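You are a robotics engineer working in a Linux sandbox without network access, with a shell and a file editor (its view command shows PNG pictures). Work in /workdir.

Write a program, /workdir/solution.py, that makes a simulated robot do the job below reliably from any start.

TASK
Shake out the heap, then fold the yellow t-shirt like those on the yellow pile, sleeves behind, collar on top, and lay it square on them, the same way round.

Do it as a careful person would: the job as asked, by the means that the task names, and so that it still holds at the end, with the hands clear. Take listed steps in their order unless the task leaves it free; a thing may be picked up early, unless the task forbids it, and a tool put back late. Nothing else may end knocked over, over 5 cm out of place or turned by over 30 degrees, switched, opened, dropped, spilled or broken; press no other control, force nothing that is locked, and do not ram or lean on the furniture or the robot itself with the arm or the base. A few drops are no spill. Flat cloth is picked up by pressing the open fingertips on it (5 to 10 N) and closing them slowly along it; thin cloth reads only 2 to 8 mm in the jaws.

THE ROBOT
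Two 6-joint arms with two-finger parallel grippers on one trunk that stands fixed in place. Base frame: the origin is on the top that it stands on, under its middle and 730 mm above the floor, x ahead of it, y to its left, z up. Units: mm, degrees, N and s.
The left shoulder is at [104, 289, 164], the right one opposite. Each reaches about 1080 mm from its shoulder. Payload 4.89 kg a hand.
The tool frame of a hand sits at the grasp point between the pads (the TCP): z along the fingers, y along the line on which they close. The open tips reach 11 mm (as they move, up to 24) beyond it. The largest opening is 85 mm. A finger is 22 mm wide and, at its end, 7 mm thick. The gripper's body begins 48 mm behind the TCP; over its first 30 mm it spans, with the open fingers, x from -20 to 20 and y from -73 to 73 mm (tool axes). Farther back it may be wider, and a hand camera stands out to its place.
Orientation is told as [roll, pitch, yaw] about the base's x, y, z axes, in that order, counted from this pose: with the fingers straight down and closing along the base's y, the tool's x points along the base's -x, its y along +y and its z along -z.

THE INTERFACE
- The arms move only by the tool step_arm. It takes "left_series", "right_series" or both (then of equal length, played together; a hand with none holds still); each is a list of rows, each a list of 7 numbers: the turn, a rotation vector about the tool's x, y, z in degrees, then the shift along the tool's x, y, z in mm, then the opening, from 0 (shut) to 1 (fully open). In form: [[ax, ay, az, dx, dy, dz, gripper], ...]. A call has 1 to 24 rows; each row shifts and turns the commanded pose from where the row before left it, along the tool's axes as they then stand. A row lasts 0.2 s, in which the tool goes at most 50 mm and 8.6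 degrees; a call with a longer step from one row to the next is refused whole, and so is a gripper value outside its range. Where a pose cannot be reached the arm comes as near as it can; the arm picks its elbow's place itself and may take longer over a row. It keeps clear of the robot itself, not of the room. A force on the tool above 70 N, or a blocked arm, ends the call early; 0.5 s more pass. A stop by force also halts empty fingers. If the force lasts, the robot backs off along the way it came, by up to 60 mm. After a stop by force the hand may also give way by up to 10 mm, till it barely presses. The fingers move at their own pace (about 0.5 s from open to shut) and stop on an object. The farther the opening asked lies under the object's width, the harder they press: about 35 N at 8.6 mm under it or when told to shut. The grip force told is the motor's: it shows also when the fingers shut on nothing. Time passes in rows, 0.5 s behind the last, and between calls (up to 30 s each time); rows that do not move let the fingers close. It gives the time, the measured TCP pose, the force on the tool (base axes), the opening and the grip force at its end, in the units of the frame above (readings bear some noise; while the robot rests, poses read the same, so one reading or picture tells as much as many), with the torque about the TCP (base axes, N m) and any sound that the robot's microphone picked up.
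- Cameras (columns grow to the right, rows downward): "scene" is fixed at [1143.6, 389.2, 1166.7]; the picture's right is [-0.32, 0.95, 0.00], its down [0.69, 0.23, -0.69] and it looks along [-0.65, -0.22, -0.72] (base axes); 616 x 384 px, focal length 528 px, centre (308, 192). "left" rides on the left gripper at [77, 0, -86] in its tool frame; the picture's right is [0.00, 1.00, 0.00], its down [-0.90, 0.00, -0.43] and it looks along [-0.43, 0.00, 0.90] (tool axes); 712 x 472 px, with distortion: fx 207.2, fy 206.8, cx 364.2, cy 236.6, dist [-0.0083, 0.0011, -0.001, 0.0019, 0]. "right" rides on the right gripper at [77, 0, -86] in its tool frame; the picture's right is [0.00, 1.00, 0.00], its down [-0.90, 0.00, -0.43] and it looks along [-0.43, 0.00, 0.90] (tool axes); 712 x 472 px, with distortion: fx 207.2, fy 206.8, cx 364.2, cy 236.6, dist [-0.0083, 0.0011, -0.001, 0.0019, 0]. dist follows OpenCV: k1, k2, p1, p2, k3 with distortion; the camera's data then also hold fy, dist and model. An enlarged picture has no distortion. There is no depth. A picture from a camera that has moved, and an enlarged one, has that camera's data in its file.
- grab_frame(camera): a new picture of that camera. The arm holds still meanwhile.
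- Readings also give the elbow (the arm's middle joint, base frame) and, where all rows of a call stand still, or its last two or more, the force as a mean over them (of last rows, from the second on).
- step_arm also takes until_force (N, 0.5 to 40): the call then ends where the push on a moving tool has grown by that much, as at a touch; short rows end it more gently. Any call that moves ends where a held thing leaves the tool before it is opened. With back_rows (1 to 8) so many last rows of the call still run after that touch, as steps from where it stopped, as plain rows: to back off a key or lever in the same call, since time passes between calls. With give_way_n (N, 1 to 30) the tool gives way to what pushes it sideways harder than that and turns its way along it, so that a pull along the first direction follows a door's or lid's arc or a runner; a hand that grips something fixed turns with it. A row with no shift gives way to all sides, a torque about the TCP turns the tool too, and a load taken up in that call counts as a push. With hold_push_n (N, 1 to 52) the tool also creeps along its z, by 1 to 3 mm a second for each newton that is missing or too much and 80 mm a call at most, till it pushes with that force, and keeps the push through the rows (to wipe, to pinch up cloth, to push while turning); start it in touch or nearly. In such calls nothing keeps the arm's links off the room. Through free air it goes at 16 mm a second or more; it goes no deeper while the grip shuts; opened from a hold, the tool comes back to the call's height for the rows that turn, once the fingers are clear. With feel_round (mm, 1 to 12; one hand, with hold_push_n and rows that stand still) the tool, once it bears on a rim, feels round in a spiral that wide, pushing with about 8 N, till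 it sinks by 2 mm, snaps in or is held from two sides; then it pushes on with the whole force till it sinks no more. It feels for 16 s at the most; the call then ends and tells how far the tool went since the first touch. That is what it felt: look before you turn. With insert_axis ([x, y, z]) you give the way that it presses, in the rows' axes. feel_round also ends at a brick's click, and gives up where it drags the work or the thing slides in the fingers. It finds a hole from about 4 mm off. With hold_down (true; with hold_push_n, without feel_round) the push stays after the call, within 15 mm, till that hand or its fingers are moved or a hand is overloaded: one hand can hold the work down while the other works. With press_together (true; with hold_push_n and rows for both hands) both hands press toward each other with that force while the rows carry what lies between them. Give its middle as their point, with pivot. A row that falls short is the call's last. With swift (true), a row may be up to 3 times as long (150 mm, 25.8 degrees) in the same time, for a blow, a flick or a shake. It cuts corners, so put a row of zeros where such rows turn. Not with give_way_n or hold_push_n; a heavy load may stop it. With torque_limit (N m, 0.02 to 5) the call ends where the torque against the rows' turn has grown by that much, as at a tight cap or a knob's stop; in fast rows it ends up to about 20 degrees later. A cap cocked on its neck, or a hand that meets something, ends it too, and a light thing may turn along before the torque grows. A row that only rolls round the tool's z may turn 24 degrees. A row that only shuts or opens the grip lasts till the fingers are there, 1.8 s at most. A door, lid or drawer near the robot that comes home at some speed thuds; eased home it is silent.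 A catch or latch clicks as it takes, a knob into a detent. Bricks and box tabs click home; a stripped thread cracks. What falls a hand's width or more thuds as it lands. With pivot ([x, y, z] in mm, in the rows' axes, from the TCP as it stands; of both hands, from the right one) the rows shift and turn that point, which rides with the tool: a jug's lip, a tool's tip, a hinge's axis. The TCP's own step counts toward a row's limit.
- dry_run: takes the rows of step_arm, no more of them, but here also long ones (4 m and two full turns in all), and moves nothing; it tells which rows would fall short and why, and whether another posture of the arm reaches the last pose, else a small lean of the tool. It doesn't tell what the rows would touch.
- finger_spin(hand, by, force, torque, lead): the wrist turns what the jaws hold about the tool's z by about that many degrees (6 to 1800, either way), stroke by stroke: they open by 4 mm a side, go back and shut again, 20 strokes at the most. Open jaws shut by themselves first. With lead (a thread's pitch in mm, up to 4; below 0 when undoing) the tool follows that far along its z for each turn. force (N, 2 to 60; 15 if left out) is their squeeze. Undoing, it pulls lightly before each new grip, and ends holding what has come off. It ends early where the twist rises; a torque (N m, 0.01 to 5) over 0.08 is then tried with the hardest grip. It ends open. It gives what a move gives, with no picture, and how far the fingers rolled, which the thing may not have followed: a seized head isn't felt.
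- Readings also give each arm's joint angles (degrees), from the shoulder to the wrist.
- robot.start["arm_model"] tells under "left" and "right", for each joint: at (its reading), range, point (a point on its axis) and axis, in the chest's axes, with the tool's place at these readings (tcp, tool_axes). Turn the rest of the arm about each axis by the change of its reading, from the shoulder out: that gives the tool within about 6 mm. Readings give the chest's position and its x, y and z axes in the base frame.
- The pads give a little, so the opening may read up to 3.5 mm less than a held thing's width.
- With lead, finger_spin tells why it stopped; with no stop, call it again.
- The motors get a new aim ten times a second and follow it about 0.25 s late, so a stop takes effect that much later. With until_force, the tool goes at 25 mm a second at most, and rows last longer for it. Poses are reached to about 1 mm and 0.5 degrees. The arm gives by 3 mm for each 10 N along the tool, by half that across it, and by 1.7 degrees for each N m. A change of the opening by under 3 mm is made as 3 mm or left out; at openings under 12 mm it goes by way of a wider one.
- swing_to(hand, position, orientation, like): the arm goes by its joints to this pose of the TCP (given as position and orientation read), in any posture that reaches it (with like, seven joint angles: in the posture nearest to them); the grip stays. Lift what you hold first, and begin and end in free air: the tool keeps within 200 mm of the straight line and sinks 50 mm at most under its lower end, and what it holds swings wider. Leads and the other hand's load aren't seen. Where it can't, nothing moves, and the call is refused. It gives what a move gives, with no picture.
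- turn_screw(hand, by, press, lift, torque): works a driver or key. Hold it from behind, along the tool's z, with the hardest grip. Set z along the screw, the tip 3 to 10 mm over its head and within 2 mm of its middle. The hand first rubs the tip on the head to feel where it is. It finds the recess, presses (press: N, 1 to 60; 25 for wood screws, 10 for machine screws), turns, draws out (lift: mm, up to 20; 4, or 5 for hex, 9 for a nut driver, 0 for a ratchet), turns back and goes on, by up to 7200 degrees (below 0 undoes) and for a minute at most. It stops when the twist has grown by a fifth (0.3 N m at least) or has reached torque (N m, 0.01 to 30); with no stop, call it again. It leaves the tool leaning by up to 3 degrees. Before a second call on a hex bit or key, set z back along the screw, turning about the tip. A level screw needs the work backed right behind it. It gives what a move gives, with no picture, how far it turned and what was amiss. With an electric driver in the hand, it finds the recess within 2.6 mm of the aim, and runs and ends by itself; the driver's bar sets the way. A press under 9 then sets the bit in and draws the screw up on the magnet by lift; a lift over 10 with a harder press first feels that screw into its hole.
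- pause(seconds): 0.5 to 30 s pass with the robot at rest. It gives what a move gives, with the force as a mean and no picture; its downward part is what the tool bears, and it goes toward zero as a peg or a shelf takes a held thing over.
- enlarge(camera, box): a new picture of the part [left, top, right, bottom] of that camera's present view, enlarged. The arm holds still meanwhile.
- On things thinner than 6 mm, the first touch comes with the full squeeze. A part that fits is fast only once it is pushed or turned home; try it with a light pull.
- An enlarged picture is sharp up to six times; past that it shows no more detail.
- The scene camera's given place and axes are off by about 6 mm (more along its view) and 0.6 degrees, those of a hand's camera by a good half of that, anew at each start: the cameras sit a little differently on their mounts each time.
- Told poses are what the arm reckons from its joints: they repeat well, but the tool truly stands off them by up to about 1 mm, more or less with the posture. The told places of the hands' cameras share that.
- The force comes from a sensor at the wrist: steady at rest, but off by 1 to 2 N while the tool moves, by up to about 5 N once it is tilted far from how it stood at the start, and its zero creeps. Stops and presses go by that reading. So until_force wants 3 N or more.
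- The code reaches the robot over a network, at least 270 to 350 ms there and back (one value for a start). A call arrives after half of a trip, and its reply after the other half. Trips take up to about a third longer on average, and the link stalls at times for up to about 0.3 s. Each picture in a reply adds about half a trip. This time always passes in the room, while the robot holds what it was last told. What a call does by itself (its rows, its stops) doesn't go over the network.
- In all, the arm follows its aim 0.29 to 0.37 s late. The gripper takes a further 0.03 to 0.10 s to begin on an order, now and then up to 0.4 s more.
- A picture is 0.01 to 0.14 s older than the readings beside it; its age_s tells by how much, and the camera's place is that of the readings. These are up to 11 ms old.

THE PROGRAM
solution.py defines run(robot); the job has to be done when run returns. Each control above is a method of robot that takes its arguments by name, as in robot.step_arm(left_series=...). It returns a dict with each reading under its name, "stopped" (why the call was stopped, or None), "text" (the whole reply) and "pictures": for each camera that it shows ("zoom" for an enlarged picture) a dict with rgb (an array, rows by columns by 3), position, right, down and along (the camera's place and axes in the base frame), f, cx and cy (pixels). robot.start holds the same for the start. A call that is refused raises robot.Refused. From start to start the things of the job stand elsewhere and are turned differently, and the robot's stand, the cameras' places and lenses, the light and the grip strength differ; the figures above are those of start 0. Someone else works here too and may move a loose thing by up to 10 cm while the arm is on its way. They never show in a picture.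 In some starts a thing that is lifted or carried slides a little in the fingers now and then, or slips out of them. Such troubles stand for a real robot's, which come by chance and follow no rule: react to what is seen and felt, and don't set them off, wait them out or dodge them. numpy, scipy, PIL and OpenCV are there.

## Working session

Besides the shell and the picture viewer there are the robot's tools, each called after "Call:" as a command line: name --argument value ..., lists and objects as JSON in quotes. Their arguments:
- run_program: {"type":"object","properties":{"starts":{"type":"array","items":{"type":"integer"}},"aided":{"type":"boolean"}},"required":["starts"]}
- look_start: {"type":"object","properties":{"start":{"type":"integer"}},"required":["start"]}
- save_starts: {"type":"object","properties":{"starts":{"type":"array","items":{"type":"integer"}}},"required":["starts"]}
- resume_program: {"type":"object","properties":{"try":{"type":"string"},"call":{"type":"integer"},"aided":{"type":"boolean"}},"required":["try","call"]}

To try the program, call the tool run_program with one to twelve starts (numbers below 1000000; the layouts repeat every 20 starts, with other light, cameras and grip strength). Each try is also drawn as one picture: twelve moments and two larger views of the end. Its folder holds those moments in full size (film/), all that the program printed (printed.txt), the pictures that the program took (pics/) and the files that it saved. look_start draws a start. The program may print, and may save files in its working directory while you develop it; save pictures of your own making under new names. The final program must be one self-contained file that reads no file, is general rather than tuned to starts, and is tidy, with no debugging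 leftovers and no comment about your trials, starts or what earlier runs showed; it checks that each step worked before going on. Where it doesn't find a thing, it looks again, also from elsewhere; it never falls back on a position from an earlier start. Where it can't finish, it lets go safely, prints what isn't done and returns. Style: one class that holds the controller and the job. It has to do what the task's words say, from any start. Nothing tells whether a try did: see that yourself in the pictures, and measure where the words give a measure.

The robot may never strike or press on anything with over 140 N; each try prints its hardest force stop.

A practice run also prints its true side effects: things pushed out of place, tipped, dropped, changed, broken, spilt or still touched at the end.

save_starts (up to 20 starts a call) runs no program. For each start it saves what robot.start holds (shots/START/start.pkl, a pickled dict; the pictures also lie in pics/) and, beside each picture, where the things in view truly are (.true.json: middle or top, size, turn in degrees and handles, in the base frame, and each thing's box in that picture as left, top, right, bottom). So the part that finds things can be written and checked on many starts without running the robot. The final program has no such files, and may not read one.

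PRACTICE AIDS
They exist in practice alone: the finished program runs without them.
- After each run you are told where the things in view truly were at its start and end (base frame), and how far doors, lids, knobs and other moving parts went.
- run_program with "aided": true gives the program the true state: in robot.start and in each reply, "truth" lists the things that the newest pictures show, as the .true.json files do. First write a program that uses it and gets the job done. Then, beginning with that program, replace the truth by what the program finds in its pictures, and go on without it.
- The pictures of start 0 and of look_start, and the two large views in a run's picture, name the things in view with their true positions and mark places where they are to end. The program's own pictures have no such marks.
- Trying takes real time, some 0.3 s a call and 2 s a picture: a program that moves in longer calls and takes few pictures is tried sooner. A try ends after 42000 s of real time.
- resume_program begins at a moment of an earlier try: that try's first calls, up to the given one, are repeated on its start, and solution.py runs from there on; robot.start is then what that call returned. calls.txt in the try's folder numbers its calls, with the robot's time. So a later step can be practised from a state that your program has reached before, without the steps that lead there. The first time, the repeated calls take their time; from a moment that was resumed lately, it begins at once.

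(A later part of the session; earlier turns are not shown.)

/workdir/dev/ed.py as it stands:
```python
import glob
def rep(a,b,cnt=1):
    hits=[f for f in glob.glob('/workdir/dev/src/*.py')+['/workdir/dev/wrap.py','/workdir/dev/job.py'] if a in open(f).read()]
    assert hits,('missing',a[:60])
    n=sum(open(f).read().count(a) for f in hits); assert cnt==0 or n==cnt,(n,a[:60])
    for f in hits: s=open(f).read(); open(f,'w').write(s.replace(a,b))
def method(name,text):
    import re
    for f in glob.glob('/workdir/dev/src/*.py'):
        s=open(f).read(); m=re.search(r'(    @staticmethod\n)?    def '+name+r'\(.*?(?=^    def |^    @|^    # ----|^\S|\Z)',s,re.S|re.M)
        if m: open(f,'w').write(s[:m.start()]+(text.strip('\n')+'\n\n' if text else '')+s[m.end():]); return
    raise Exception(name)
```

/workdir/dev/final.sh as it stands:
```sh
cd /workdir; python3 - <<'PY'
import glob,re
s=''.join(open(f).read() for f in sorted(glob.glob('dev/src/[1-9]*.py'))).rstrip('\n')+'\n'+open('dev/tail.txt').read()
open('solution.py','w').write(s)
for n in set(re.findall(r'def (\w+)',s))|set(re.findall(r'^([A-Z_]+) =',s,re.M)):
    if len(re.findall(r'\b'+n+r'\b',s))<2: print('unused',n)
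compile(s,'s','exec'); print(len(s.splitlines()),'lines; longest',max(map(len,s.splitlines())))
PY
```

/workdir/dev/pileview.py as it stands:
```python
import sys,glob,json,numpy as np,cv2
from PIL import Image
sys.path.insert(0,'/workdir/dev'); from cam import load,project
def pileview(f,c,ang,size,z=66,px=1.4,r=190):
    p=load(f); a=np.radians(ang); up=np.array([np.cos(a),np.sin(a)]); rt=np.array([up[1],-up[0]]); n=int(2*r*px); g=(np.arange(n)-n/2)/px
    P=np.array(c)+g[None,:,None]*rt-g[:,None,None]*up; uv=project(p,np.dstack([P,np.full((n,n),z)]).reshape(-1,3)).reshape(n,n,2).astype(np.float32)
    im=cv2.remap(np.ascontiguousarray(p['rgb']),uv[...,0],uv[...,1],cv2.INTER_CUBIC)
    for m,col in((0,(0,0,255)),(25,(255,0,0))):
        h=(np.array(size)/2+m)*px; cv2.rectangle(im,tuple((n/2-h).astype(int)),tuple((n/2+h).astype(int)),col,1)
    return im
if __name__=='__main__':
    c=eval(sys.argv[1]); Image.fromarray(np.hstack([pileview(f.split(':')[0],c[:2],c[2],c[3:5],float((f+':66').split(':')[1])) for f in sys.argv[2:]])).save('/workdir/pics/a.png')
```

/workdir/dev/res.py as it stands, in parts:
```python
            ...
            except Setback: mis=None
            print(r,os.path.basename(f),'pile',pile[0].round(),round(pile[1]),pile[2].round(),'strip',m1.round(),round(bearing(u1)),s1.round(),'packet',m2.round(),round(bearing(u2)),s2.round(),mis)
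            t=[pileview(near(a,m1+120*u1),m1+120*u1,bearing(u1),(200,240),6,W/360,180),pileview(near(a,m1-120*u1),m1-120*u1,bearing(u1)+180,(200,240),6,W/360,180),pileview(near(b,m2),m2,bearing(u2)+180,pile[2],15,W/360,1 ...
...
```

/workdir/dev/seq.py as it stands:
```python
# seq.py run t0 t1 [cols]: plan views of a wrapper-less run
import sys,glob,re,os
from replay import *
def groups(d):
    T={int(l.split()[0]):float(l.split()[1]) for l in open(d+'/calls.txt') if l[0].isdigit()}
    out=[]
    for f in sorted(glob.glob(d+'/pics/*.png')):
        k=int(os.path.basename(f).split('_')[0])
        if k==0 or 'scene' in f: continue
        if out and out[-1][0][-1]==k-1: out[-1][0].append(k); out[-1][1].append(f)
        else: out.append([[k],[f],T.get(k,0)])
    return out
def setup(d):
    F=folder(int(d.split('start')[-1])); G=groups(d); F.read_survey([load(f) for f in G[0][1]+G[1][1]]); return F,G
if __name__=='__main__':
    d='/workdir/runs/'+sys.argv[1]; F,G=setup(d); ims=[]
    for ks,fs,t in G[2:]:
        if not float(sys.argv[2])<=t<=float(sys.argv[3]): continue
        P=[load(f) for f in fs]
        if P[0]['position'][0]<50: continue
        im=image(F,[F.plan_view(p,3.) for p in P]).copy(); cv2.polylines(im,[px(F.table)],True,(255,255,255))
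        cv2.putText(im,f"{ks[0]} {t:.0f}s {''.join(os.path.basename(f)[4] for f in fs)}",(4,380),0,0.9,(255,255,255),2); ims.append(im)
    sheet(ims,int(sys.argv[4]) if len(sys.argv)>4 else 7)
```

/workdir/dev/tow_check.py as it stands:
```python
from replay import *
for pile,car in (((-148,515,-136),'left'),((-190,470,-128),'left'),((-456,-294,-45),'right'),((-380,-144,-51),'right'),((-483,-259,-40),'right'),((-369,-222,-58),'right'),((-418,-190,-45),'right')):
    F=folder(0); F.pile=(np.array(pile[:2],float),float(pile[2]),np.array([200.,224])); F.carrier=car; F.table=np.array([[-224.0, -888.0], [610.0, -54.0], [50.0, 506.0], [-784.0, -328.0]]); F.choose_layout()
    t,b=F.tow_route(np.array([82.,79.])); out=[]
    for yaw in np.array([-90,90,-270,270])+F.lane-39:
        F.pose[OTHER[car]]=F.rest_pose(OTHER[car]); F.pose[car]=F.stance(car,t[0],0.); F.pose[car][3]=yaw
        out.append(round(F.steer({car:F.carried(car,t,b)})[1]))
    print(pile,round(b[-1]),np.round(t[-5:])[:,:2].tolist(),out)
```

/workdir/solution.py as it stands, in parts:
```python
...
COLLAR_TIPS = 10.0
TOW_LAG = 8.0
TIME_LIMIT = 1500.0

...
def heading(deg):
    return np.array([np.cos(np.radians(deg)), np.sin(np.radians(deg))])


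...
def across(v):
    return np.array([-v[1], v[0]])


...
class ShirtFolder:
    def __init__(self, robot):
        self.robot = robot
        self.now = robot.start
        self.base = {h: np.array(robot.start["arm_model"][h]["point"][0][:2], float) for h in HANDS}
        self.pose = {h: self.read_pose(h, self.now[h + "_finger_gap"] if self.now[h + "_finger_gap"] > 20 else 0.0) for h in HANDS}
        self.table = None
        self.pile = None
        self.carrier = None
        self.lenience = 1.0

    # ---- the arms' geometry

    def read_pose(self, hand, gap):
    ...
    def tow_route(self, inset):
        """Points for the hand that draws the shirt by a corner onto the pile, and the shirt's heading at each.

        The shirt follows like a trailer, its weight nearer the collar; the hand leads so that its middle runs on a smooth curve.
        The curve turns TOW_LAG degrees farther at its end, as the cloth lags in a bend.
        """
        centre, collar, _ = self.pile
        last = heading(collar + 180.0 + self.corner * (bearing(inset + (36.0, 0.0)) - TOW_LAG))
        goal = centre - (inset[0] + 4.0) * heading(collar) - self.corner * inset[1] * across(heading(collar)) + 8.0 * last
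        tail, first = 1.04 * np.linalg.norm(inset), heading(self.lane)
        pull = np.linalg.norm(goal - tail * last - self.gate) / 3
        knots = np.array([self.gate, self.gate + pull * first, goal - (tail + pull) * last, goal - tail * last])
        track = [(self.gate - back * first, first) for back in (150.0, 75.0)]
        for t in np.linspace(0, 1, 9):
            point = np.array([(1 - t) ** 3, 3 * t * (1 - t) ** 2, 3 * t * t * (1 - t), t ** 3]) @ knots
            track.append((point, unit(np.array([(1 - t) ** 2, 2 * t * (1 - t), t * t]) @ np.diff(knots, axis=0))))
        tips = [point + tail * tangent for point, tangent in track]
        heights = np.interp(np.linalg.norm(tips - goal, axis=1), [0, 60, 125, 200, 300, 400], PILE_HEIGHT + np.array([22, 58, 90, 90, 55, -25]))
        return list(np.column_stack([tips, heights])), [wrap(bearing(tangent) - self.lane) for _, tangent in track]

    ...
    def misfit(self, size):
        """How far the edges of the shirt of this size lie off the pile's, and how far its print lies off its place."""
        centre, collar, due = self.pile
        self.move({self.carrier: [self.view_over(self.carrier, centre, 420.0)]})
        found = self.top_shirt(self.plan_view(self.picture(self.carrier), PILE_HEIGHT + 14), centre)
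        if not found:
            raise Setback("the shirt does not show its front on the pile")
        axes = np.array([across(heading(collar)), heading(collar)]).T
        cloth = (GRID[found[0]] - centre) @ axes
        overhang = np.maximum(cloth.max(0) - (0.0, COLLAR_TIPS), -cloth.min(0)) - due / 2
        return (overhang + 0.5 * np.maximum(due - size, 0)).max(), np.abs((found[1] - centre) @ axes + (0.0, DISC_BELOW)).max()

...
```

```bash
cd /workdir/dev; cp final_035.py ../solution.py; cat > bias2.py <<'E'
from replay import *
T=[(407,(-225,528),(-282,425),(-338,508),(-313,448),(-218,512),137),
(409,(-176,522),(-247,430),(-287,492),(-261,458),(-144,519),136),
(401,(-462,-310),(-355,-375),(-416,-414),(-390,-405),(-454,-293),-134),
(402,(-344,-193),(-241,-280),(-308,-328),(-288,-276),(-340,-172),-129),
(406,(-444,-303),(-342,-361),(-385,-405),(-363,-390),(-444,-283),-122),
(411,(-379,-234),(-274,-299),(-336,-346),(-309,-326),(-384,-222),-134),
(412,(-375,-146),(-294,-237),(-342,-258),(-315,-240),(-368,-139),-143),
(413,(-441,-291),(-329,-346),(-404,-412),(-365,-381),(-440,-276),-133),
(414,(-478,-269),(-371,-338),(-425,-384),(-410,-349),(-485,-256),-130),
(416,(-413,-191),(-303,-261),(-368,-311),(-338,-270),(-419,-187),-134),
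(419,(-453,-304),(-349,-370),(-407,-427),(-378,-396),(-454,-293),-134)]
R=[]
for n,m,a,b,k,c,y in T:
    u=heading(y+90); A=np.array([across(u),u]); f=lambda p:A@(np.array(p,float)-c)
    R.append([*f(m),*f(np.mean([a,b],0)),*f(k)]); print(n,np.round(R[-1]))
print('mean (left,along): middle, hem, neck',np.round(np.mean(R[2:],0),1),np.round(np.std(R[2:],0),1))
E
python3 bias2.py; rm -f ../pics/[abcd].png; python3 res.py 036_start407 036_start409 036_start402 036_start403 036_start401 036_start406 036_start411 036_start412 036_start413 036_start414 036_start416 2>&1 | tail -30; ls ../pics/[abcd].png
```

```text
407 [-16.  -7. -36.  96. -26. 112.]
409 [-25.  20. -48. 127. -42. 125.]
401 [-18.   6. -25. 120. -36. 124.]
402 [-19.  10. -61. 134. -48. 106.]
406 [-17.  11. -42. 121. -48. 125.]
411 [ -5.  12. -17. 127. -23. 126.]
412 [-10.   1. -25. 117. -18. 113.]
413 [-12.   9. -25. 124. -26. 126.]
414 [ -5.  14. -25. 134. -23. 117.]
416 [  1.   7. -13. 129.  -3. 116.]
419 [ -7.   8. -23. 128. -21. 126.]
mean (left,along): middle, hem, neck [-10.2   8.7 -28.6 125.9 -27.4 120. ] [ 6.4  3.4 13.7  5.7 13.6  7. ]
036_start407 172_left.png pile [-207.  516.] -134 [202. 228.] strip [179. -11.] 79 [197. 471.] packet [ 149. -130.] 80 [208. 229.] [25. 43.]
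036_start407 353_left.png pile [-207.  516.] -134 [202. 227.] strip [187.  -4.] 76 [198. 456.] packet [ 152. -121.] 76 [203. 226.] [39. 15.]
036_start407 623_left.png pile [-213.  517.] -135 [202. 229.] strip [183.  -2.] 78 [202. 467.] packet [ 153. -138.] 82 [209. 230.] [28. 24.]
036_start407 757_left.png pile [-218.  518.] -134 [202. 227.] strip [180.  -3.] 77 [196. 467.] packet [ 147. -134.] 79 [198. 231.] [30. 30.]
036_start409 436_left.png pile [-152.  511.] -136 [198. 219.] strip [234.   0.] 89 [199. 475.] packet [ 237. -129.] 86 [203. 230.] [26. 30.]
036_start409 761_left.png pile [-152.  512.] -136 [198. 220.] strip [240.   1.] 92 [200. 471.] packet [ 247. -124.] 87 [208. 226.] [27. 32.]
036_start402 204_right.png pile [-333. -180.] -42 [204. 228.] strip [224. -18.] 90 [204. 481.] packet [ 226. -152.] 90 [209. 238.] [24. 22.]
036_start402 379_right.png pile [-337. -180.] -40 [204. 228.] strip [232.  -4.] 90 [196. 485.] packet [ 236. -132.] 90 [204. 238.] [25. 25.]
036_start402 793_right.png pile [-339. -179.] -42 [203. 229.] strip [222. -12.] 93 [193. 477.] packet [ 226. -150.] 90 [200. 243.] [32. 38.]
036_start403 135_right.png pile [-381. -159.] -53 [204. 228.] strip [198. -10.] 85 [193. 474.] packet [ 196. -134.] 81 [201. 224.] [35. 32.]
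036_start403 328_right.png pile [-382. -159.] -53 [204. 228.] strip [205.  -4.] 83 [191. 469.] packet [ 195. -127.] 88 [205. 229.] [23. 24.]
036_start403 666_right.png pile [-382. -159.] -53 [204. 229.] strip [199. -10.] 83 [187. 474.] packet [ 196. -133.] 83 [192. 233.] [35. 30.]
036_start401 130_right.png pile [-455. -293.] -45 [198. 220.] strip [236. -31.] 89 [200. 471.] packet [ 242. -152.] 88 [206. 226.] [22. 23.]
036_start406 127_right.png pile [-445. -290.] -35 [198. 223.] strip [270. -35.] 83 [313. 468.] packet [ 216. -177.] 94 [196. 233.] [22. 21.]
036_start411 128_right.png pile [-379. -223.] -45 [202. 223.] strip [285. -20.] 84 [310. 464.] packet [ 236. -158.] 83 [199. 232.] [18. 19.]
036_start412 132_right.png pile [-368. -137.] -54 [199. 222.] strip [212.  -4.] 82 [196. 475.] packet [ 191. -141.] 81 [199. 233.] [13. 16.]
036_start413 130_right.png pile [-443. -283.] -44 [202. 227.] strip [224. -36.] 90 [196. 468.] packet [ 226. -153.] 92 [206. 224.] [15. 24.]
036_start414 132_right.png pile [-483. -257.] -45 [199. 220.] strip [204.  -7.] 81 [197. 473.] packet [ 183. -135.] 86 [203. 228.] [14. 18.]
036_start416 189_right.png pile [-418. -190.] -45 [199. 223.] strip [196.  -1.] 80 [190. 476.] packet [ 171. -132.] 82 [194. 226.] [12. 20.]
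../pics/a.png
../pics/b.png
../pics/c.png
../pics/d.png
```

View /workdir/pics/a.png

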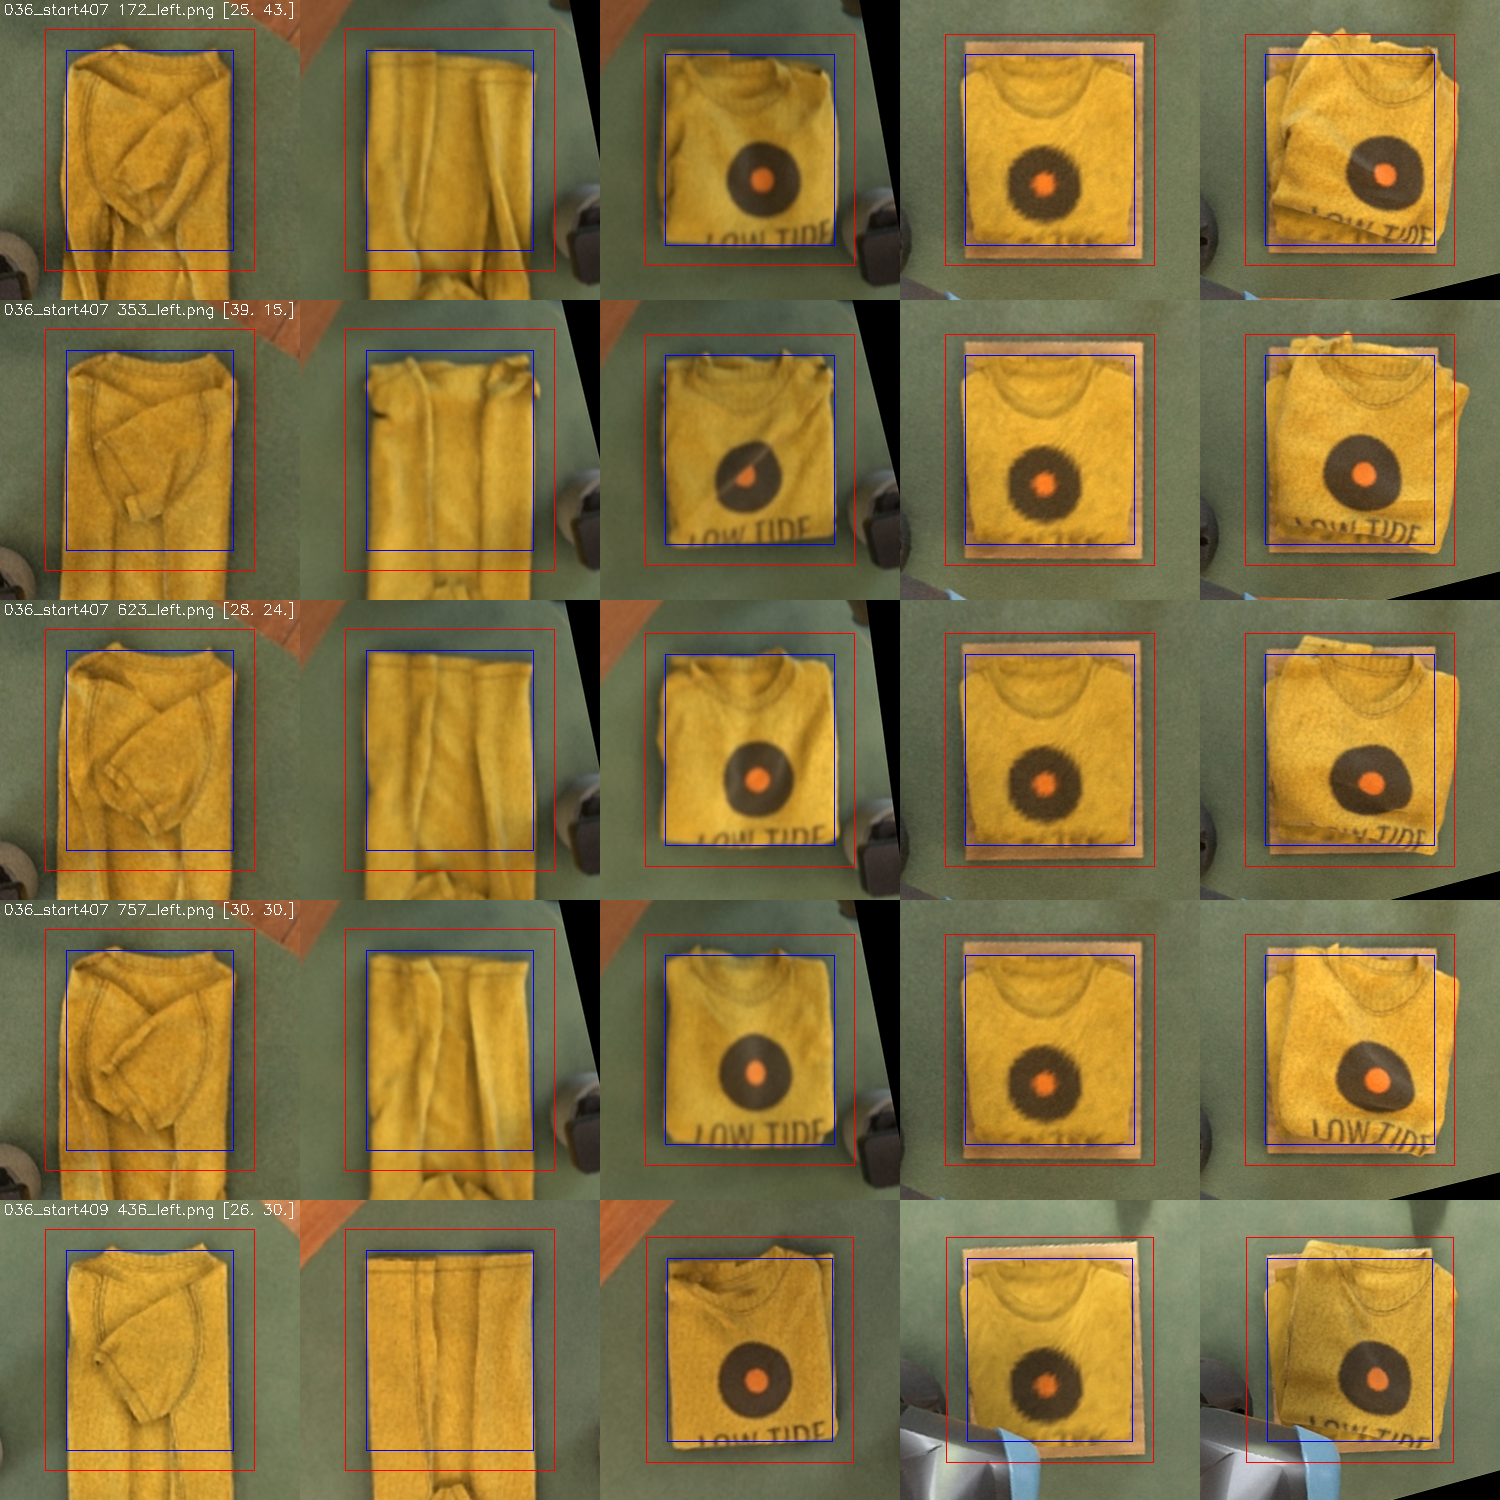

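View /workdir/pics/c.png

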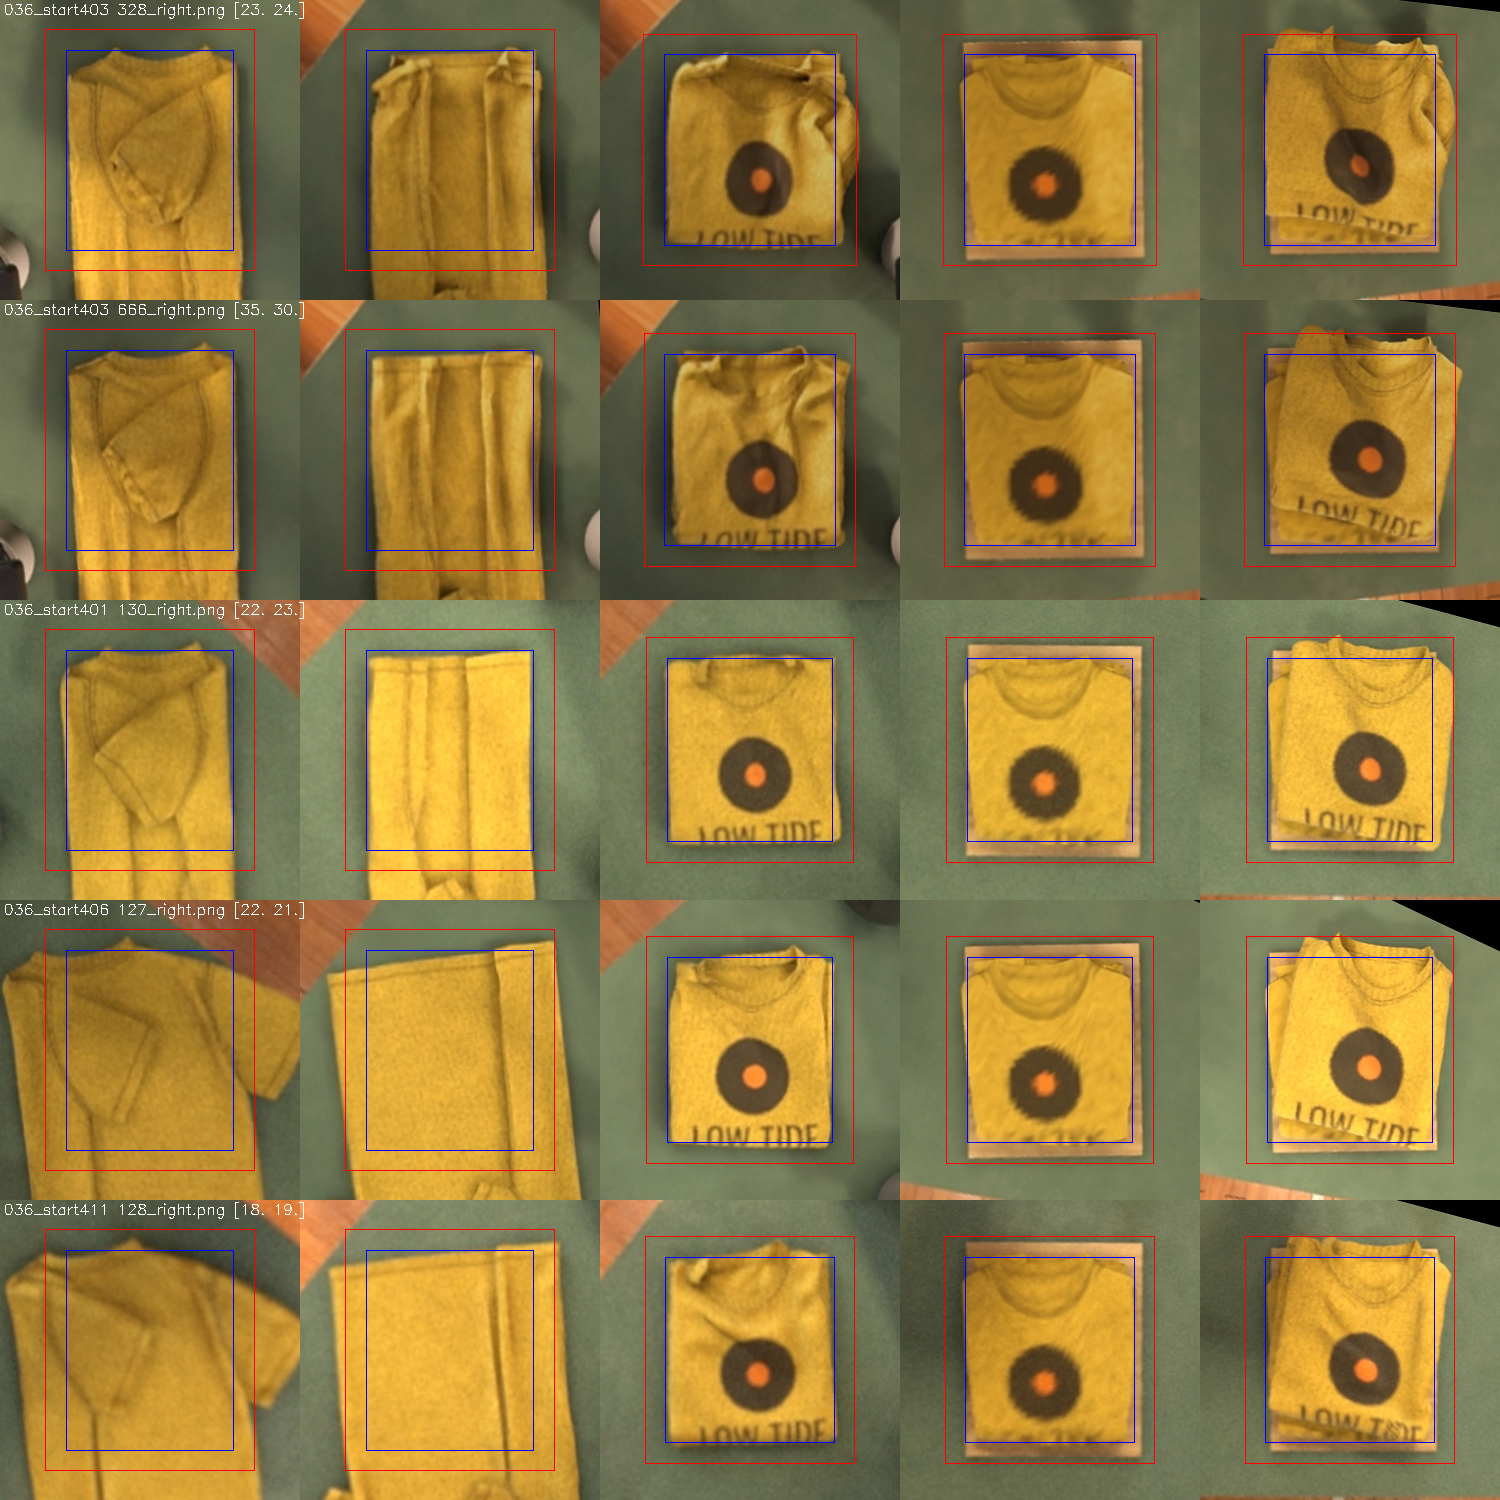

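```bash
cd /workdir/dev; python3 - <<'E'
from ed import *
rep('''TOW_LAG = 8.0
''','')
rep('''- TOW_LAG))''','''- self.lag))''')
rep('''The curve turns TOW_LAG degrees farther at its end, as the cloth lags in a bend.''','''The curve turns a few degrees farther at its end, as the cloth lags in a bend.''')
rep('''        self.lenience = 1.0

''','''        self.lenience = 1.0
        self.lag = 3.0

''')
rep('''and how far its print lies off its place."""
''','''and how far its print lies off its place.

        What hangs over to one side corrects the lag that the next tow allows for.
        """
''')
rep('''        overhang = np.maximum(cloth.max(0)''','''        self.lag = np.clip(self.lag + 0.07 * self.corner * (cloth[:, 0].max() + cloth[:, 0].min()), 0.0, 6.0)
        overhang = np.maximum(cloth.max(0)''')
E
sh final.sh; cp ../solution.py final_037.py; diff final_035.py final_037.py; sed -i 's/round(bearing(u2)),s2.round(),mis)/round(bearing(u2)),s2.round(),mis,"lag",round(float(F.lag),1))/' res.py; python3 res.py 036_start401 035_start303 035_start305 | cut -c1-30,130-; python3 tow_check.py | awk '{print $1,$2,$3,$4,$(NF-3),$(NF-2),$(NF-1),$NF}'
```

```text
unused __init__
1173 lines; longest 178
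179a180
>         self.lag = 3.0
1027a1029
>         The curve turns a few degrees farther at its end, as the cloth lags in a bend.
1030c1032
<         last = heading(collar + 180.0 + self.corner * bearing(inset + (36.0, 0.0)))
---
>         last = heading(collar + 180.0 + self.corner * (bearing(inset + (36.0, 0.0)) - self.lag))
1073c1075,1078
<         """How far the edges of the shirt of this size lie off the pile's, and how far its print lies off its place."""
---
>         """How far the edges of the shirt of this size lie off the pile's, and how far its print lies off its place.
> 
>         What hangs over to one side corrects the lag that the next tow allows for.
>         """
1080a1086
>         self.lag = np.clip(self.lag + 0.07 * self.corner * (cloth[:, 0].max() + cloth[:, 0].min()), 0.0, 6.0)
036_start401 130_right.png pil] [22. 23.] lag 1.3
035_start303 145_right.png pil] [21.  6.] lag 4.4
035_start305 139_right.png pil] [11.  1.] lag 3.5
(-148, 515, -136) -97 [13, -464, 13, -1004]
(-190, 470, -128) -89 [15, -465, 15, -1005]
(-456, -294, -45) -22 [-830, -290, -1370, 15]
(-380, -144, -51) -28 [-801, -261, -1341, 15]
(-483, -259, -40) -17 [-816, -276, -1356, 15]
(-369, -222, -58) -35 [-827, -287, -1367, 15]
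(-418, -190, -45) -22 [-803, -263, -1343, 15]
```

Call:
run_program --starts '[507,509,502,503,501,506,510,511,514,515,516,504]'

```text
start 507: the program ran to its end; ended at 273 s after 131 calls; force stops 0; side effects: none; picture: runs/037_start507/film.png
truly, at the start (base frame, mm): yellow band t-shirt middle [180.0, -155.0, 35.0], its own corners (two of the hem, then the upper outer ends) [[110.0, -115.0, 2.0], [186.0, -133.0, 1.0], [150.0, -251.0, 1.0], [159.0, -63.0, 3.0]], the middle of its top edge [239.0, -244.0, 2.0], 17% lying open
truly, at the end (base frame, mm): yellow band t-shirt middle [-206.0, 513.0, 64.0], its own corners (two of the hem, then the upper outer ends) [[-269.0, 393.0, 56.0], [-323.0, 459.0, 57.0], [-180.0, 456.0, 75.0], [-181.0, 536.0, 58.0]], the middle of its top edge [-276.0, 429.0, 64.0], 26% lying open; folded yellow band t-shirt middle [-207.0, 510.0, 40.0], turned 137.0 degrees; folded yellow band t-shirt middle [-207.0, 518.0, 19.0], turned 135.0 degrees; shirt board middle [-211.0, 515.0, 5.0], turned 136.0 degrees; orange cloth middle [-519.0, 350.0, 19.0], its own corners [[-476.0, 441.0, 1.0], [-558.0, 422.0, 1.0], [-513.0, 306.0, 23.0], [-464.0, 366.0, 1.0]], 22% lying open
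Done: the shirt lies folded on the pile.

start 509: the program ran to its end; ended at 342 s after 156 calls; force stops 0; side effects: none; picture: runs/037_start509/film.png
truly, at the start (base frame, mm): yellow band t-shirt middle [213.0, -245.0, 35.0], its own corners (two of the hem, then the upper outer ends) [[151.0, -192.0, 2.0], [223.0, -224.0, 1.0], [166.0, -333.0, 1.0], [209.0, -150.0, 3.0]], the middle of its top edge [254.0, -343.0, 2.0], 17% lying open
truly, at the end (base frame, mm): yellow band t-shirt middle [-145.0, 532.0, 64.0], its own corners (two of the hem, then the upper outer ends) [[-215.0, 431.0, 62.0], [-253.0, 466.0, 58.0], [-128.0, 484.0, 67.0], [-114.0, 521.0, 61.0]], the middle of its top edge [-219.0, 446.0, 66.0], 25% lying open; folded yellow band t-shirt middle [-146.0, 515.0, 40.0], turned 137.0 degrees; folded yellow band t-shirt middle [-147.0, 523.0, 19.0], turned 135.0 degrees; shirt board middle [-151.0, 520.0, 5.0], turned 136.0 degrees; orange cloth middle [-448.0, 350.0, 19.0], its own corners [[-405.0, 441.0, 1.0], [-487.0, 422.0, 1.0], [-442.0, 306.0, 23.0], [-394.0, 366.0, 1.0]], 22% lying open
Done: the shirt lies folded on the pile.

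start 502: the program ran to its end; ended at 677 s after 301 calls; force stops 0; side effects: none; picture: runs/037_start502/film.png
truly, at the start (base frame, mm): yellow band t-shirt middle [348.0, 211.0, 35.0], its own corners (two of the hem, then the upper outer ends) [[291.0, 154.0, 2.0], [329.0, 223.0, 1.0], [432.0, 156.0, 1.0], [254.0, 215.0, 3.0]], the middle of its top edge [449.0, 244.0, 2.0], 17% lying open
truly, at the end (base frame, mm): yellow band t-shirt middle [-344.0, -175.0, 64.0], its own corners (two of the hem, then the upper outer ends) [[-193.0, -222.0, 50.0], [-313.0, -307.0, 60.0], [-375.0, -156.0, 64.0], [-394.0, -135.0, 55.0]], the middle of its top edge [-244.0, -248.0, 65.0], 29% lying open; folded yellow band t-shirt middle [-335.0, -172.0, 40.0], turned -130.0 degrees; folded yellow band t-shirt middle [-342.0, -174.0, 19.0], turned -132.0 degrees; shirt board middle [-339.0, -177.0, 5.0], turned -131.0 degrees
Setback: the shirt lies up to 28 mm off square on the pile.
Done: the shirt lies folded on the pile.

start 503: the program ran to its end; ended at 216 s after 105 calls; force stops 0; side effects: none; picture: runs/037_start503/film.png
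truly, at the start (base frame, mm): yellow band t-shirt middle [386.0, 165.0, 35.0], its own corners (two of the hem, then the upper outer ends) [[318.0, 121.0, 2.0], [369.0, 181.0, 1.0], [457.0, 94.0, 1.0], [294.0, 189.0, 3.0]], the middle of its top edge [492.0, 176.0, 2.0], 17% lying open
truly, at the end (base frame, mm): yellow band t-shirt middle [-383.0, -148.0, 65.0], its own corners (two of the hem, then the upper outer ends) [[-294.0, -221.0, 59.0], [-329.0, -257.0, 57.0], [-322.0, -130.0, 65.0], [-387.0, -123.0, 58.0]], the middle of its top edge [-308.0, -236.0, 61.0], 24% lying open; folded yellow band t-shirt middle [-380.0, -148.0, 40.0], turned -141.0 degrees; folded yellow band t-shirt middle [-388.0, -147.0, 19.0], turned -143.0 degrees; shirt board middle [-386.0, -151.0, 5.0], turned -142.0 degrees
Done: the shirt lies folded on the pile.

start 501: the program ran to its end; ended at 245 s after 111 calls; force stops 0; side effects: none; picture: runs/037_start501/film.png
truly, at the start (base frame, mm): yellow band t-shirt middle [352.0, 51.0, 35.0], its own corners (two of the hem, then the upper outer ends) [[293.0, -5.0, 2.0], [332.0, 63.0, 1.0], [434.0, -5.0, 1.0], [257.0, 57.0, 3.0]], the middle of its top edge [453.0, 82.0, 2.0], 17% lying open
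truly, at the end (base frame, mm): yellow band t-shirt middle [-448.0, -299.0, 62.0], its own corners (two of the hem, then the upper outer ends) [[-368.0, -360.0, 61.0], [-416.0, -390.0, 59.0], [-372.0, -292.0, 70.0], [-453.0, -355.0, 58.0]], the middle of its top edge [-368.0, -393.0, 45.0], 26% lying open; folded yellow band t-shirt middle [-454.0, -293.0, 40.0], turned -134.0 degrees; folded yellow band t-shirt middle [-462.0, -293.0, 19.0], turned -136.0 degrees; shirt board middle [-460.0, -297.0, 5.0], turned -135.0 degrees
Done: the shirt lies folded on the pile.

start 506: the program ran to its end; ended at 215 s after 102 calls; force stops 0; side effects: none; picture: runs/037_start506/film.png
truly, at the start (base frame, mm): yellow band t-shirt middle [298.0, 10.0, 35.0], its own corners (two of the hem, then the upper outer ends) [[224.0, -24.0, 2.0], [283.0, 28.0, 1.0], [358.0, -70.0, 1.0], [211.0, 46.0, 3.0]], the middle of its top edge [404.0, 6.0, 2.0], 17% lying open
truly, at the end (base frame, mm): yellow band t-shirt middle [-454.0, -284.0, 64.0], its own corners (two of the hem, then the upper outer ends) [[-342.0, -324.0, 60.0], [-400.0, -392.0, 57.0], [-415.0, -273.0, 76.0], [-429.0, -255.0, 65.0]], the middle of its top edge [-363.0, -361.0, 58.0], 27% lying open; folded yellow band t-shirt middle [-444.0, -283.0, 40.0], turned -122.0 degrees; folded yellow band t-shirt middle [-452.0, -285.0, 19.0], turned -125.0 degrees; shirt board middle [-448.0, -288.0, 5.0], turned -124.0 degrees
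Done: the shirt lies folded on the pile.

start 510: the program ran to its end; ended at 289 s after 135 calls; force stops 0; side effects: none; picture: runs/037_start510/film.png
truly, at the start (base frame, mm): yellow band t-shirt middle [225.0, 145.0, 35.0], its own corners (two of the hem, then the upper outer ends) [[185.0, 75.0, 2.0], [203.0, 151.0, 1.0], [321.0, 116.0, 1.0], [133.0, 124.0, 3.0]], the middle of its top edge [314.0, 205.0, 2.0], 17% lying open
truly, at the end (base frame, mm): yellow band t-shirt middle [-492.0, -249.0, 63.0], its own corners (two of the hem, then the upper outer ends) [[-390.0, -311.0, 60.0], [-436.0, -361.0, 60.0], [-455.0, -237.0, 74.0], [-494.0, -202.0, 60.0]], the middle of its top edge [-402.0, -325.0, 58.0], 27% lying open; folded yellow band t-shirt middle [-484.0, -258.0, 40.0], turned -129.0 degrees; folded yellow band t-shirt middle [-492.0, -259.0, 19.0], turned -131.0 degrees; shirt board middle [-489.0, -262.0, 5.0], turned -130.0 degrees
Done: the shirt lies folded on the pile.

start 511: the program ran to its end; ended at 270 s after 122 calls; force stops 0; side effects: none; picture: runs/037_start511/film.png
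truly, at the start (base frame, mm): yellow band t-shirt middle [320.0, 197.0, 35.0], its own corners (two of the hem, then the upper outer ends) [[246.0, 166.0, 2.0], [307.0, 215.0, 1.0], [377.0, 115.0, 1.0], [234.0, 237.0, 3.0]], the middle of its top edge [426.0, 189.0, 2.0], 17% lying open
truly, at the end (base frame, mm): yellow band t-shirt middle [-388.0, -233.0, 63.0], its own corners (two of the hem, then the upper outer ends) [[-270.0, -298.0, 43.0], [-329.0, -354.0, 48.0], [-330.0, -207.0, 74.0], [-408.0, -183.0, 63.0]], the middle of its top edge [-312.0, -310.0, 58.0], 26% lying open; folded yellow band t-shirt middle [-384.0, -222.0, 40.0], turned -134.0 degrees; folded yellow band t-shirt middle [-392.0, -223.0, 19.0], turned -136.0 degrees; shirt board middle [-389.0, -226.0, 5.0], turned -135.0 degrees
Done: the shirt lies folded on the pile.

start 514: the program ran to its end; ended at 612 s after 289 calls; force stops 0; side effects: none; picture: runs/037_start514/film.png
truly, at the start (base frame, mm): yellow band t-shirt middle [219.0, 64.0, 35.0], its own corners (two of the hem, then the upper outer ends) [[176.0, -5.0, 2.0], [197.0, 71.0, 1.0], [313.0, 30.0, 1.0], [126.0, 46.0, 3.0]], the middle of its top edge [309.0, 119.0, 2.0], 17% lying open
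truly, at the end (base frame, mm): yellow band t-shirt middle [-484.0, -251.0, 64.0], its own corners (two of the hem, then the upper outer ends) [[-370.0, -289.0, 61.0], [-426.0, -354.0, 58.0], [-420.0, -221.0, 69.0], [-460.0, -223.0, 59.0]], the middle of its top edge [-381.0, -313.0, 65.0], 25% lying open; folded yellow band t-shirt middle [-485.0, -256.0, 40.0], turned -130.0 degrees; folded yellow band t-shirt middle [-492.0, -258.0, 19.0], turned -132.0 degrees; shirt board middle [-489.0, -261.0, 5.0], turned -131.0 degrees
Setback: the shirt lies up to 40 mm off square on the pile.
Done: the shirt lies folded on the pile.

start 515: the program ran to its end; ended at 225 s after 103 calls; force stops 0; side effects: none; picture: runs/037_start515/film.png
truly, at the start (base frame, mm): yellow band t-shirt middle [342.0, 48.0, 35.0], its own corners (two of the hem, then the upper outer ends) [[293.0, -16.0, 2.0], [320.0, 57.0, 1.0], [433.0, 7.0, 1.0], [247.0, 39.0, 3.0]], the middle of its top edge [437.0, 96.0, 2.0], 17% lying open
truly, at the end (base frame, mm): yellow band t-shirt middle [-454.0, -292.0, 63.0], its own corners (two of the hem, then the upper outer ends) [[-347.0, -353.0, 59.0], [-391.0, -403.0, 56.0], [-402.0, -275.0, 78.0], [-455.0, -251.0, 68.0]], the middle of its top edge [-372.0, -370.0, 60.0], 27% lying open; folded yellow band t-shirt middle [-454.0, -293.0, 40.0], turned -134.0 degrees; folded yellow band t-shirt middle [-462.0, -293.0, 19.0], turned -136.0 degrees; shirt board middle [-460.0, -297.0, 5.0], turned -135.0 degrees
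Done: the shirt lies folded on the pile.

start 516: the program ran to its end; ended at 716 s after 325 calls; force stops 0; side effects: none; picture: runs/037_start516/film.png
truly, at the start (base frame, mm): yellow band t-shirt middle [350.0, 123.0, 35.0], its own corners (two of the hem, then the upper outer ends) [[273.0, 98.0, 2.0], [337.0, 143.0, 1.0], [400.0, 37.0, 1.0], [267.0, 169.0, 3.0]], the middle of its top edge [455.0, 108.0, 2.0], 17% lying open
truly, at the end (base frame, mm): yellow band t-shirt middle [-423.0, -175.0, 64.0], its own corners (two of the hem, then the upper outer ends) [[-268.0, -223.0, 46.0], [-373.0, -316.0, 55.0], [-391.0, -155.0, 70.0], [-470.0, -126.0, 57.0]], the middle of its top edge [-333.0, -235.0, 59.0], 27% lying open; folded yellow band t-shirt middle [-419.0, -187.0, 40.0], turned -134.0 degrees; folded yellow band t-shirt middle [-427.0, -187.0, 19.0], turned -136.0 degrees; shirt board middle [-424.0, -191.0, 5.0], turned -135.0 degrees
Setback: some of the cloth sticks out of the fold.
Setback: the shirt does not lie open.
Done: the shirt lies folded on the pile.

start 504: the program ran to its end; ended at 232 s after 108 calls; force stops 0; side effects: none; picture: runs/037_start504/film.png
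truly, at the start (base frame, mm): yellow band t-shirt middle [248.0, 34.0, 35.0], its own corners (two of the hem, then the upper outer ends) [[197.0, -29.0, 2.0], [227.0, 43.0, 1.0], [337.0, -12.0, 1.0], [153.0, 28.0, 3.0]], the middle of its top edge [345.0, 77.0, 2.0], 17% lying open
truly, at the end (base frame, mm): yellow band t-shirt middle [-456.0, -296.0, 63.0], its own corners (two of the hem, then the upper outer ends) [[-335.0, -358.0, 51.0], [-399.0, -406.0, 58.0], [-410.0, -293.0, 76.0], [-411.0, -241.0, 59.0]], the middle of its top edge [-384.0, -377.0, 56.0], 27% lying open; folded yellow band t-shirt middle [-454.0, -293.0, 40.0], turned -134.0 degrees; folded yellow band t-shirt middle [-462.0, -293.0, 19.0], turned -136.0 degrees; shirt board middle [-460.0, -297.0, 5.0], turned -135.0 degrees
Done: the shirt lies folded on the pile.
```

```bash
cd /workdir/dev; cmp ../solution.py final_037.py && cmp ../solution.py ../runs/037_start504/solution.py && echo same; cat > bias3.py <<'E'
from replay import *
T=[(507,(-206,513),(-269,393),(-323,459),(-276,429),(-207,510),137),
(509,(-145,532),(-215,431),(-253,466),(-219,446),(-146,515),137),
(502,(-344,-175),(-193,-222),(-313,-307),(-244,-248),(-335,-172),-130),
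(503,(-383,-148),(-294,-221),(-329,-257),(-308,-236),(-380,-148),-141),
(501,(-448,-299),(-368,-360),(-416,-390),(-368,-393),(-454,-293),-134),
(506,(-454,-284),(-342,-324),(-400,-392),(-363,-361),(-444,-283),-122),
(510,(-492,-249),(-390,-311),(-436,-361),(-402,-325),(-484,-258),-129),
(511,(-388,-233),(-270,-298),(-329,-354),(-312,-310),(-384,-222),-134),
(514,(-484,-251),(-370,-289),(-426,-354),(-381,-313),(-485,-256),-130),
(515,(-454,-292),(-347,-353),(-391,-403),(-372,-370),(-454,-293),-134),
(516,(-423,-175),(-268,-223),(-373,-316),(-333,-235),(-419,-187),-134),
(504,(-456,-296),(-335,-358),(-399,-406),(-384,-377),(-454,-293),-134)]
R=[]
for n,m,a,b,k,c,y in T:
    u=heading(y+90); A=np.array([across(u),u]); f=lambda p:A@(np.array(p,float)-c)
    R.append([*f(m),*f(np.mean([a,b],0)),*f(k)]); print(n,np.round(R[-1]))
print('mean (left,along): middle, hem, neck',np.round(np.mean(R,0),1),np.round(np.std(R,0),1))
E
python3 bias3.py; rm -f ../pics/[abcd].png; python3 res.py 037_start507 037_start509 037_start502 037_start503 037_start501 037_start506 037_start510 037_start511 037_start514 037_start515 037_start516 037_start504; ls ../pics/[abcd].png
```

```text
same
507 [ -1.  -3.  -8. 122.   5. 106.]
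509 [-11. -13. -19. 109.  -6. 100.]
502 [ -8.  -5. -18. 122.   0. 119.]
503 [ -2.  -2.  -4. 114.   1. 114.]
501 [ -0.   8. -16. 102. -12. 131.]
506 [ -6.  -8. -25. 102. -23. 110.]
510 [  2. -12. -16. 104.  -0. 106.]
511 [-11.   5. -16. 133. -13. 113.]
514 [  4.  -2.   6. 109.  23. 116.]
515 [  1.  -1.  -2. 120.   2. 112.]
516 [  6. -11.   9. 128.  25.  95.]
504 [ -4.   1.  -4. 124. -12. 109.]
mean (left,along): middle, hem, neck [ -2.5  -3.6  -9.4 115.7  -1.  111. ] [ 5.3  6.4 10.1 10.3 13.6  8.8]
037_start507 163_left.png pile [-209.  509.] -135 [196. 217.] strip [183.   7.] 76 [193. 475.] packet [ 159. -110.] 76 [198. 230.] [ 3. 16.] lag 2.8
037_start509 193_left.png pile [-152.  522.] -135 [196. 220.] strip [222.  -8.] 90 [183. 477.] packet [ 221. -142.] 93 [187. 227.] [10. 16.] lag 2.8
037_start502 143_right.png pile [-337. -175.] -41 [202. 227.] strip [236. -16.] 91 [191. 473.] packet [ 246. -154.] 83 [195. 225.] [28. 27.] lag 1.3
037_start502 349_right.png pile [-338. -174.] -42 [202. 228.] strip [236. -30.] 90 [204. 464.] packet [ 242. -161.] 88 [223. 226.] [21. 28.] lag 0.9
037_start503 134_right.png pile [-382. -154.] -51 [199. 224.] strip [195.  -2.] 80 [187. 476.] packet [ 178. -129.] 75 [192. 224.] [ 4. 10.] lag 3.1
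037_start501 141_right.png pile [-447. -291.] -45 [196. 217.] strip [226. -34.] 90 [191. 472.] packet [ 236. -166.] 88 [199. 224.] [11. 22.] lag 2.2
037_start506 131_right.png pile [-447. -280.] -35 [198. 222.] strip [228. -38.] 90 [196. 472.] packet [ 234. -173.] 87 [207. 228.] [14. 12.] lag 2.1
037_start510 167_right.png pile [-485. -253.] -45 [202. 223.] strip [204.  -9.] 79 [196. 474.] packet [ 189. -144.] 76 [205. 234.] [14.  5.] lag 3.8
037_start511 154_right.png pile [-383. -227.] -45 [202. 223.] strip [236. -17.] 91 [194. 481.] packet [ 238. -148.] 90 [200. 230.] [14. 24.] lag 2.2
037_start514 161_right.png pile [-485. -263.] -41 [201. 226.] strip [170. -35.] 82 [198. 465.] packet [ 152. -172.] 90 [204. 230.] [ 8. 40.] lag 2.5
037_start514 336_right.png pile [-485. -263.] -40 [201. 226.] strip [183. -19.] 81 [201. 473.] packet [ 158. -147.] 81 [201. 228.] [11. 12.] lag 3.3
037_start515 132_right.png pile [-456. -294.] -44 [200. 222.] strip [223. -29.] 88 [199. 477.] packet [ 229. -164.] 82 [204. 232.] [ 5. 11.] lag 2.9
037_start516 375_right.png pile [-415. -184.] -44 [201. 225.] strip [209. -12.] 87 [195. 469.] packet [ 208. -149.] 83 [206. 230.] [10. 17.] lag 3.7
037_start504 137_right.png pile [-458. -294.] -45 [199. 223.] strip [230. -34.] 90 [200. 472.] packet [ 234. -168.] 90 [200. 230.] [9. 7.] lag 2.6
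../pics/a.png
../pics/b.png
../pics/c.png
```

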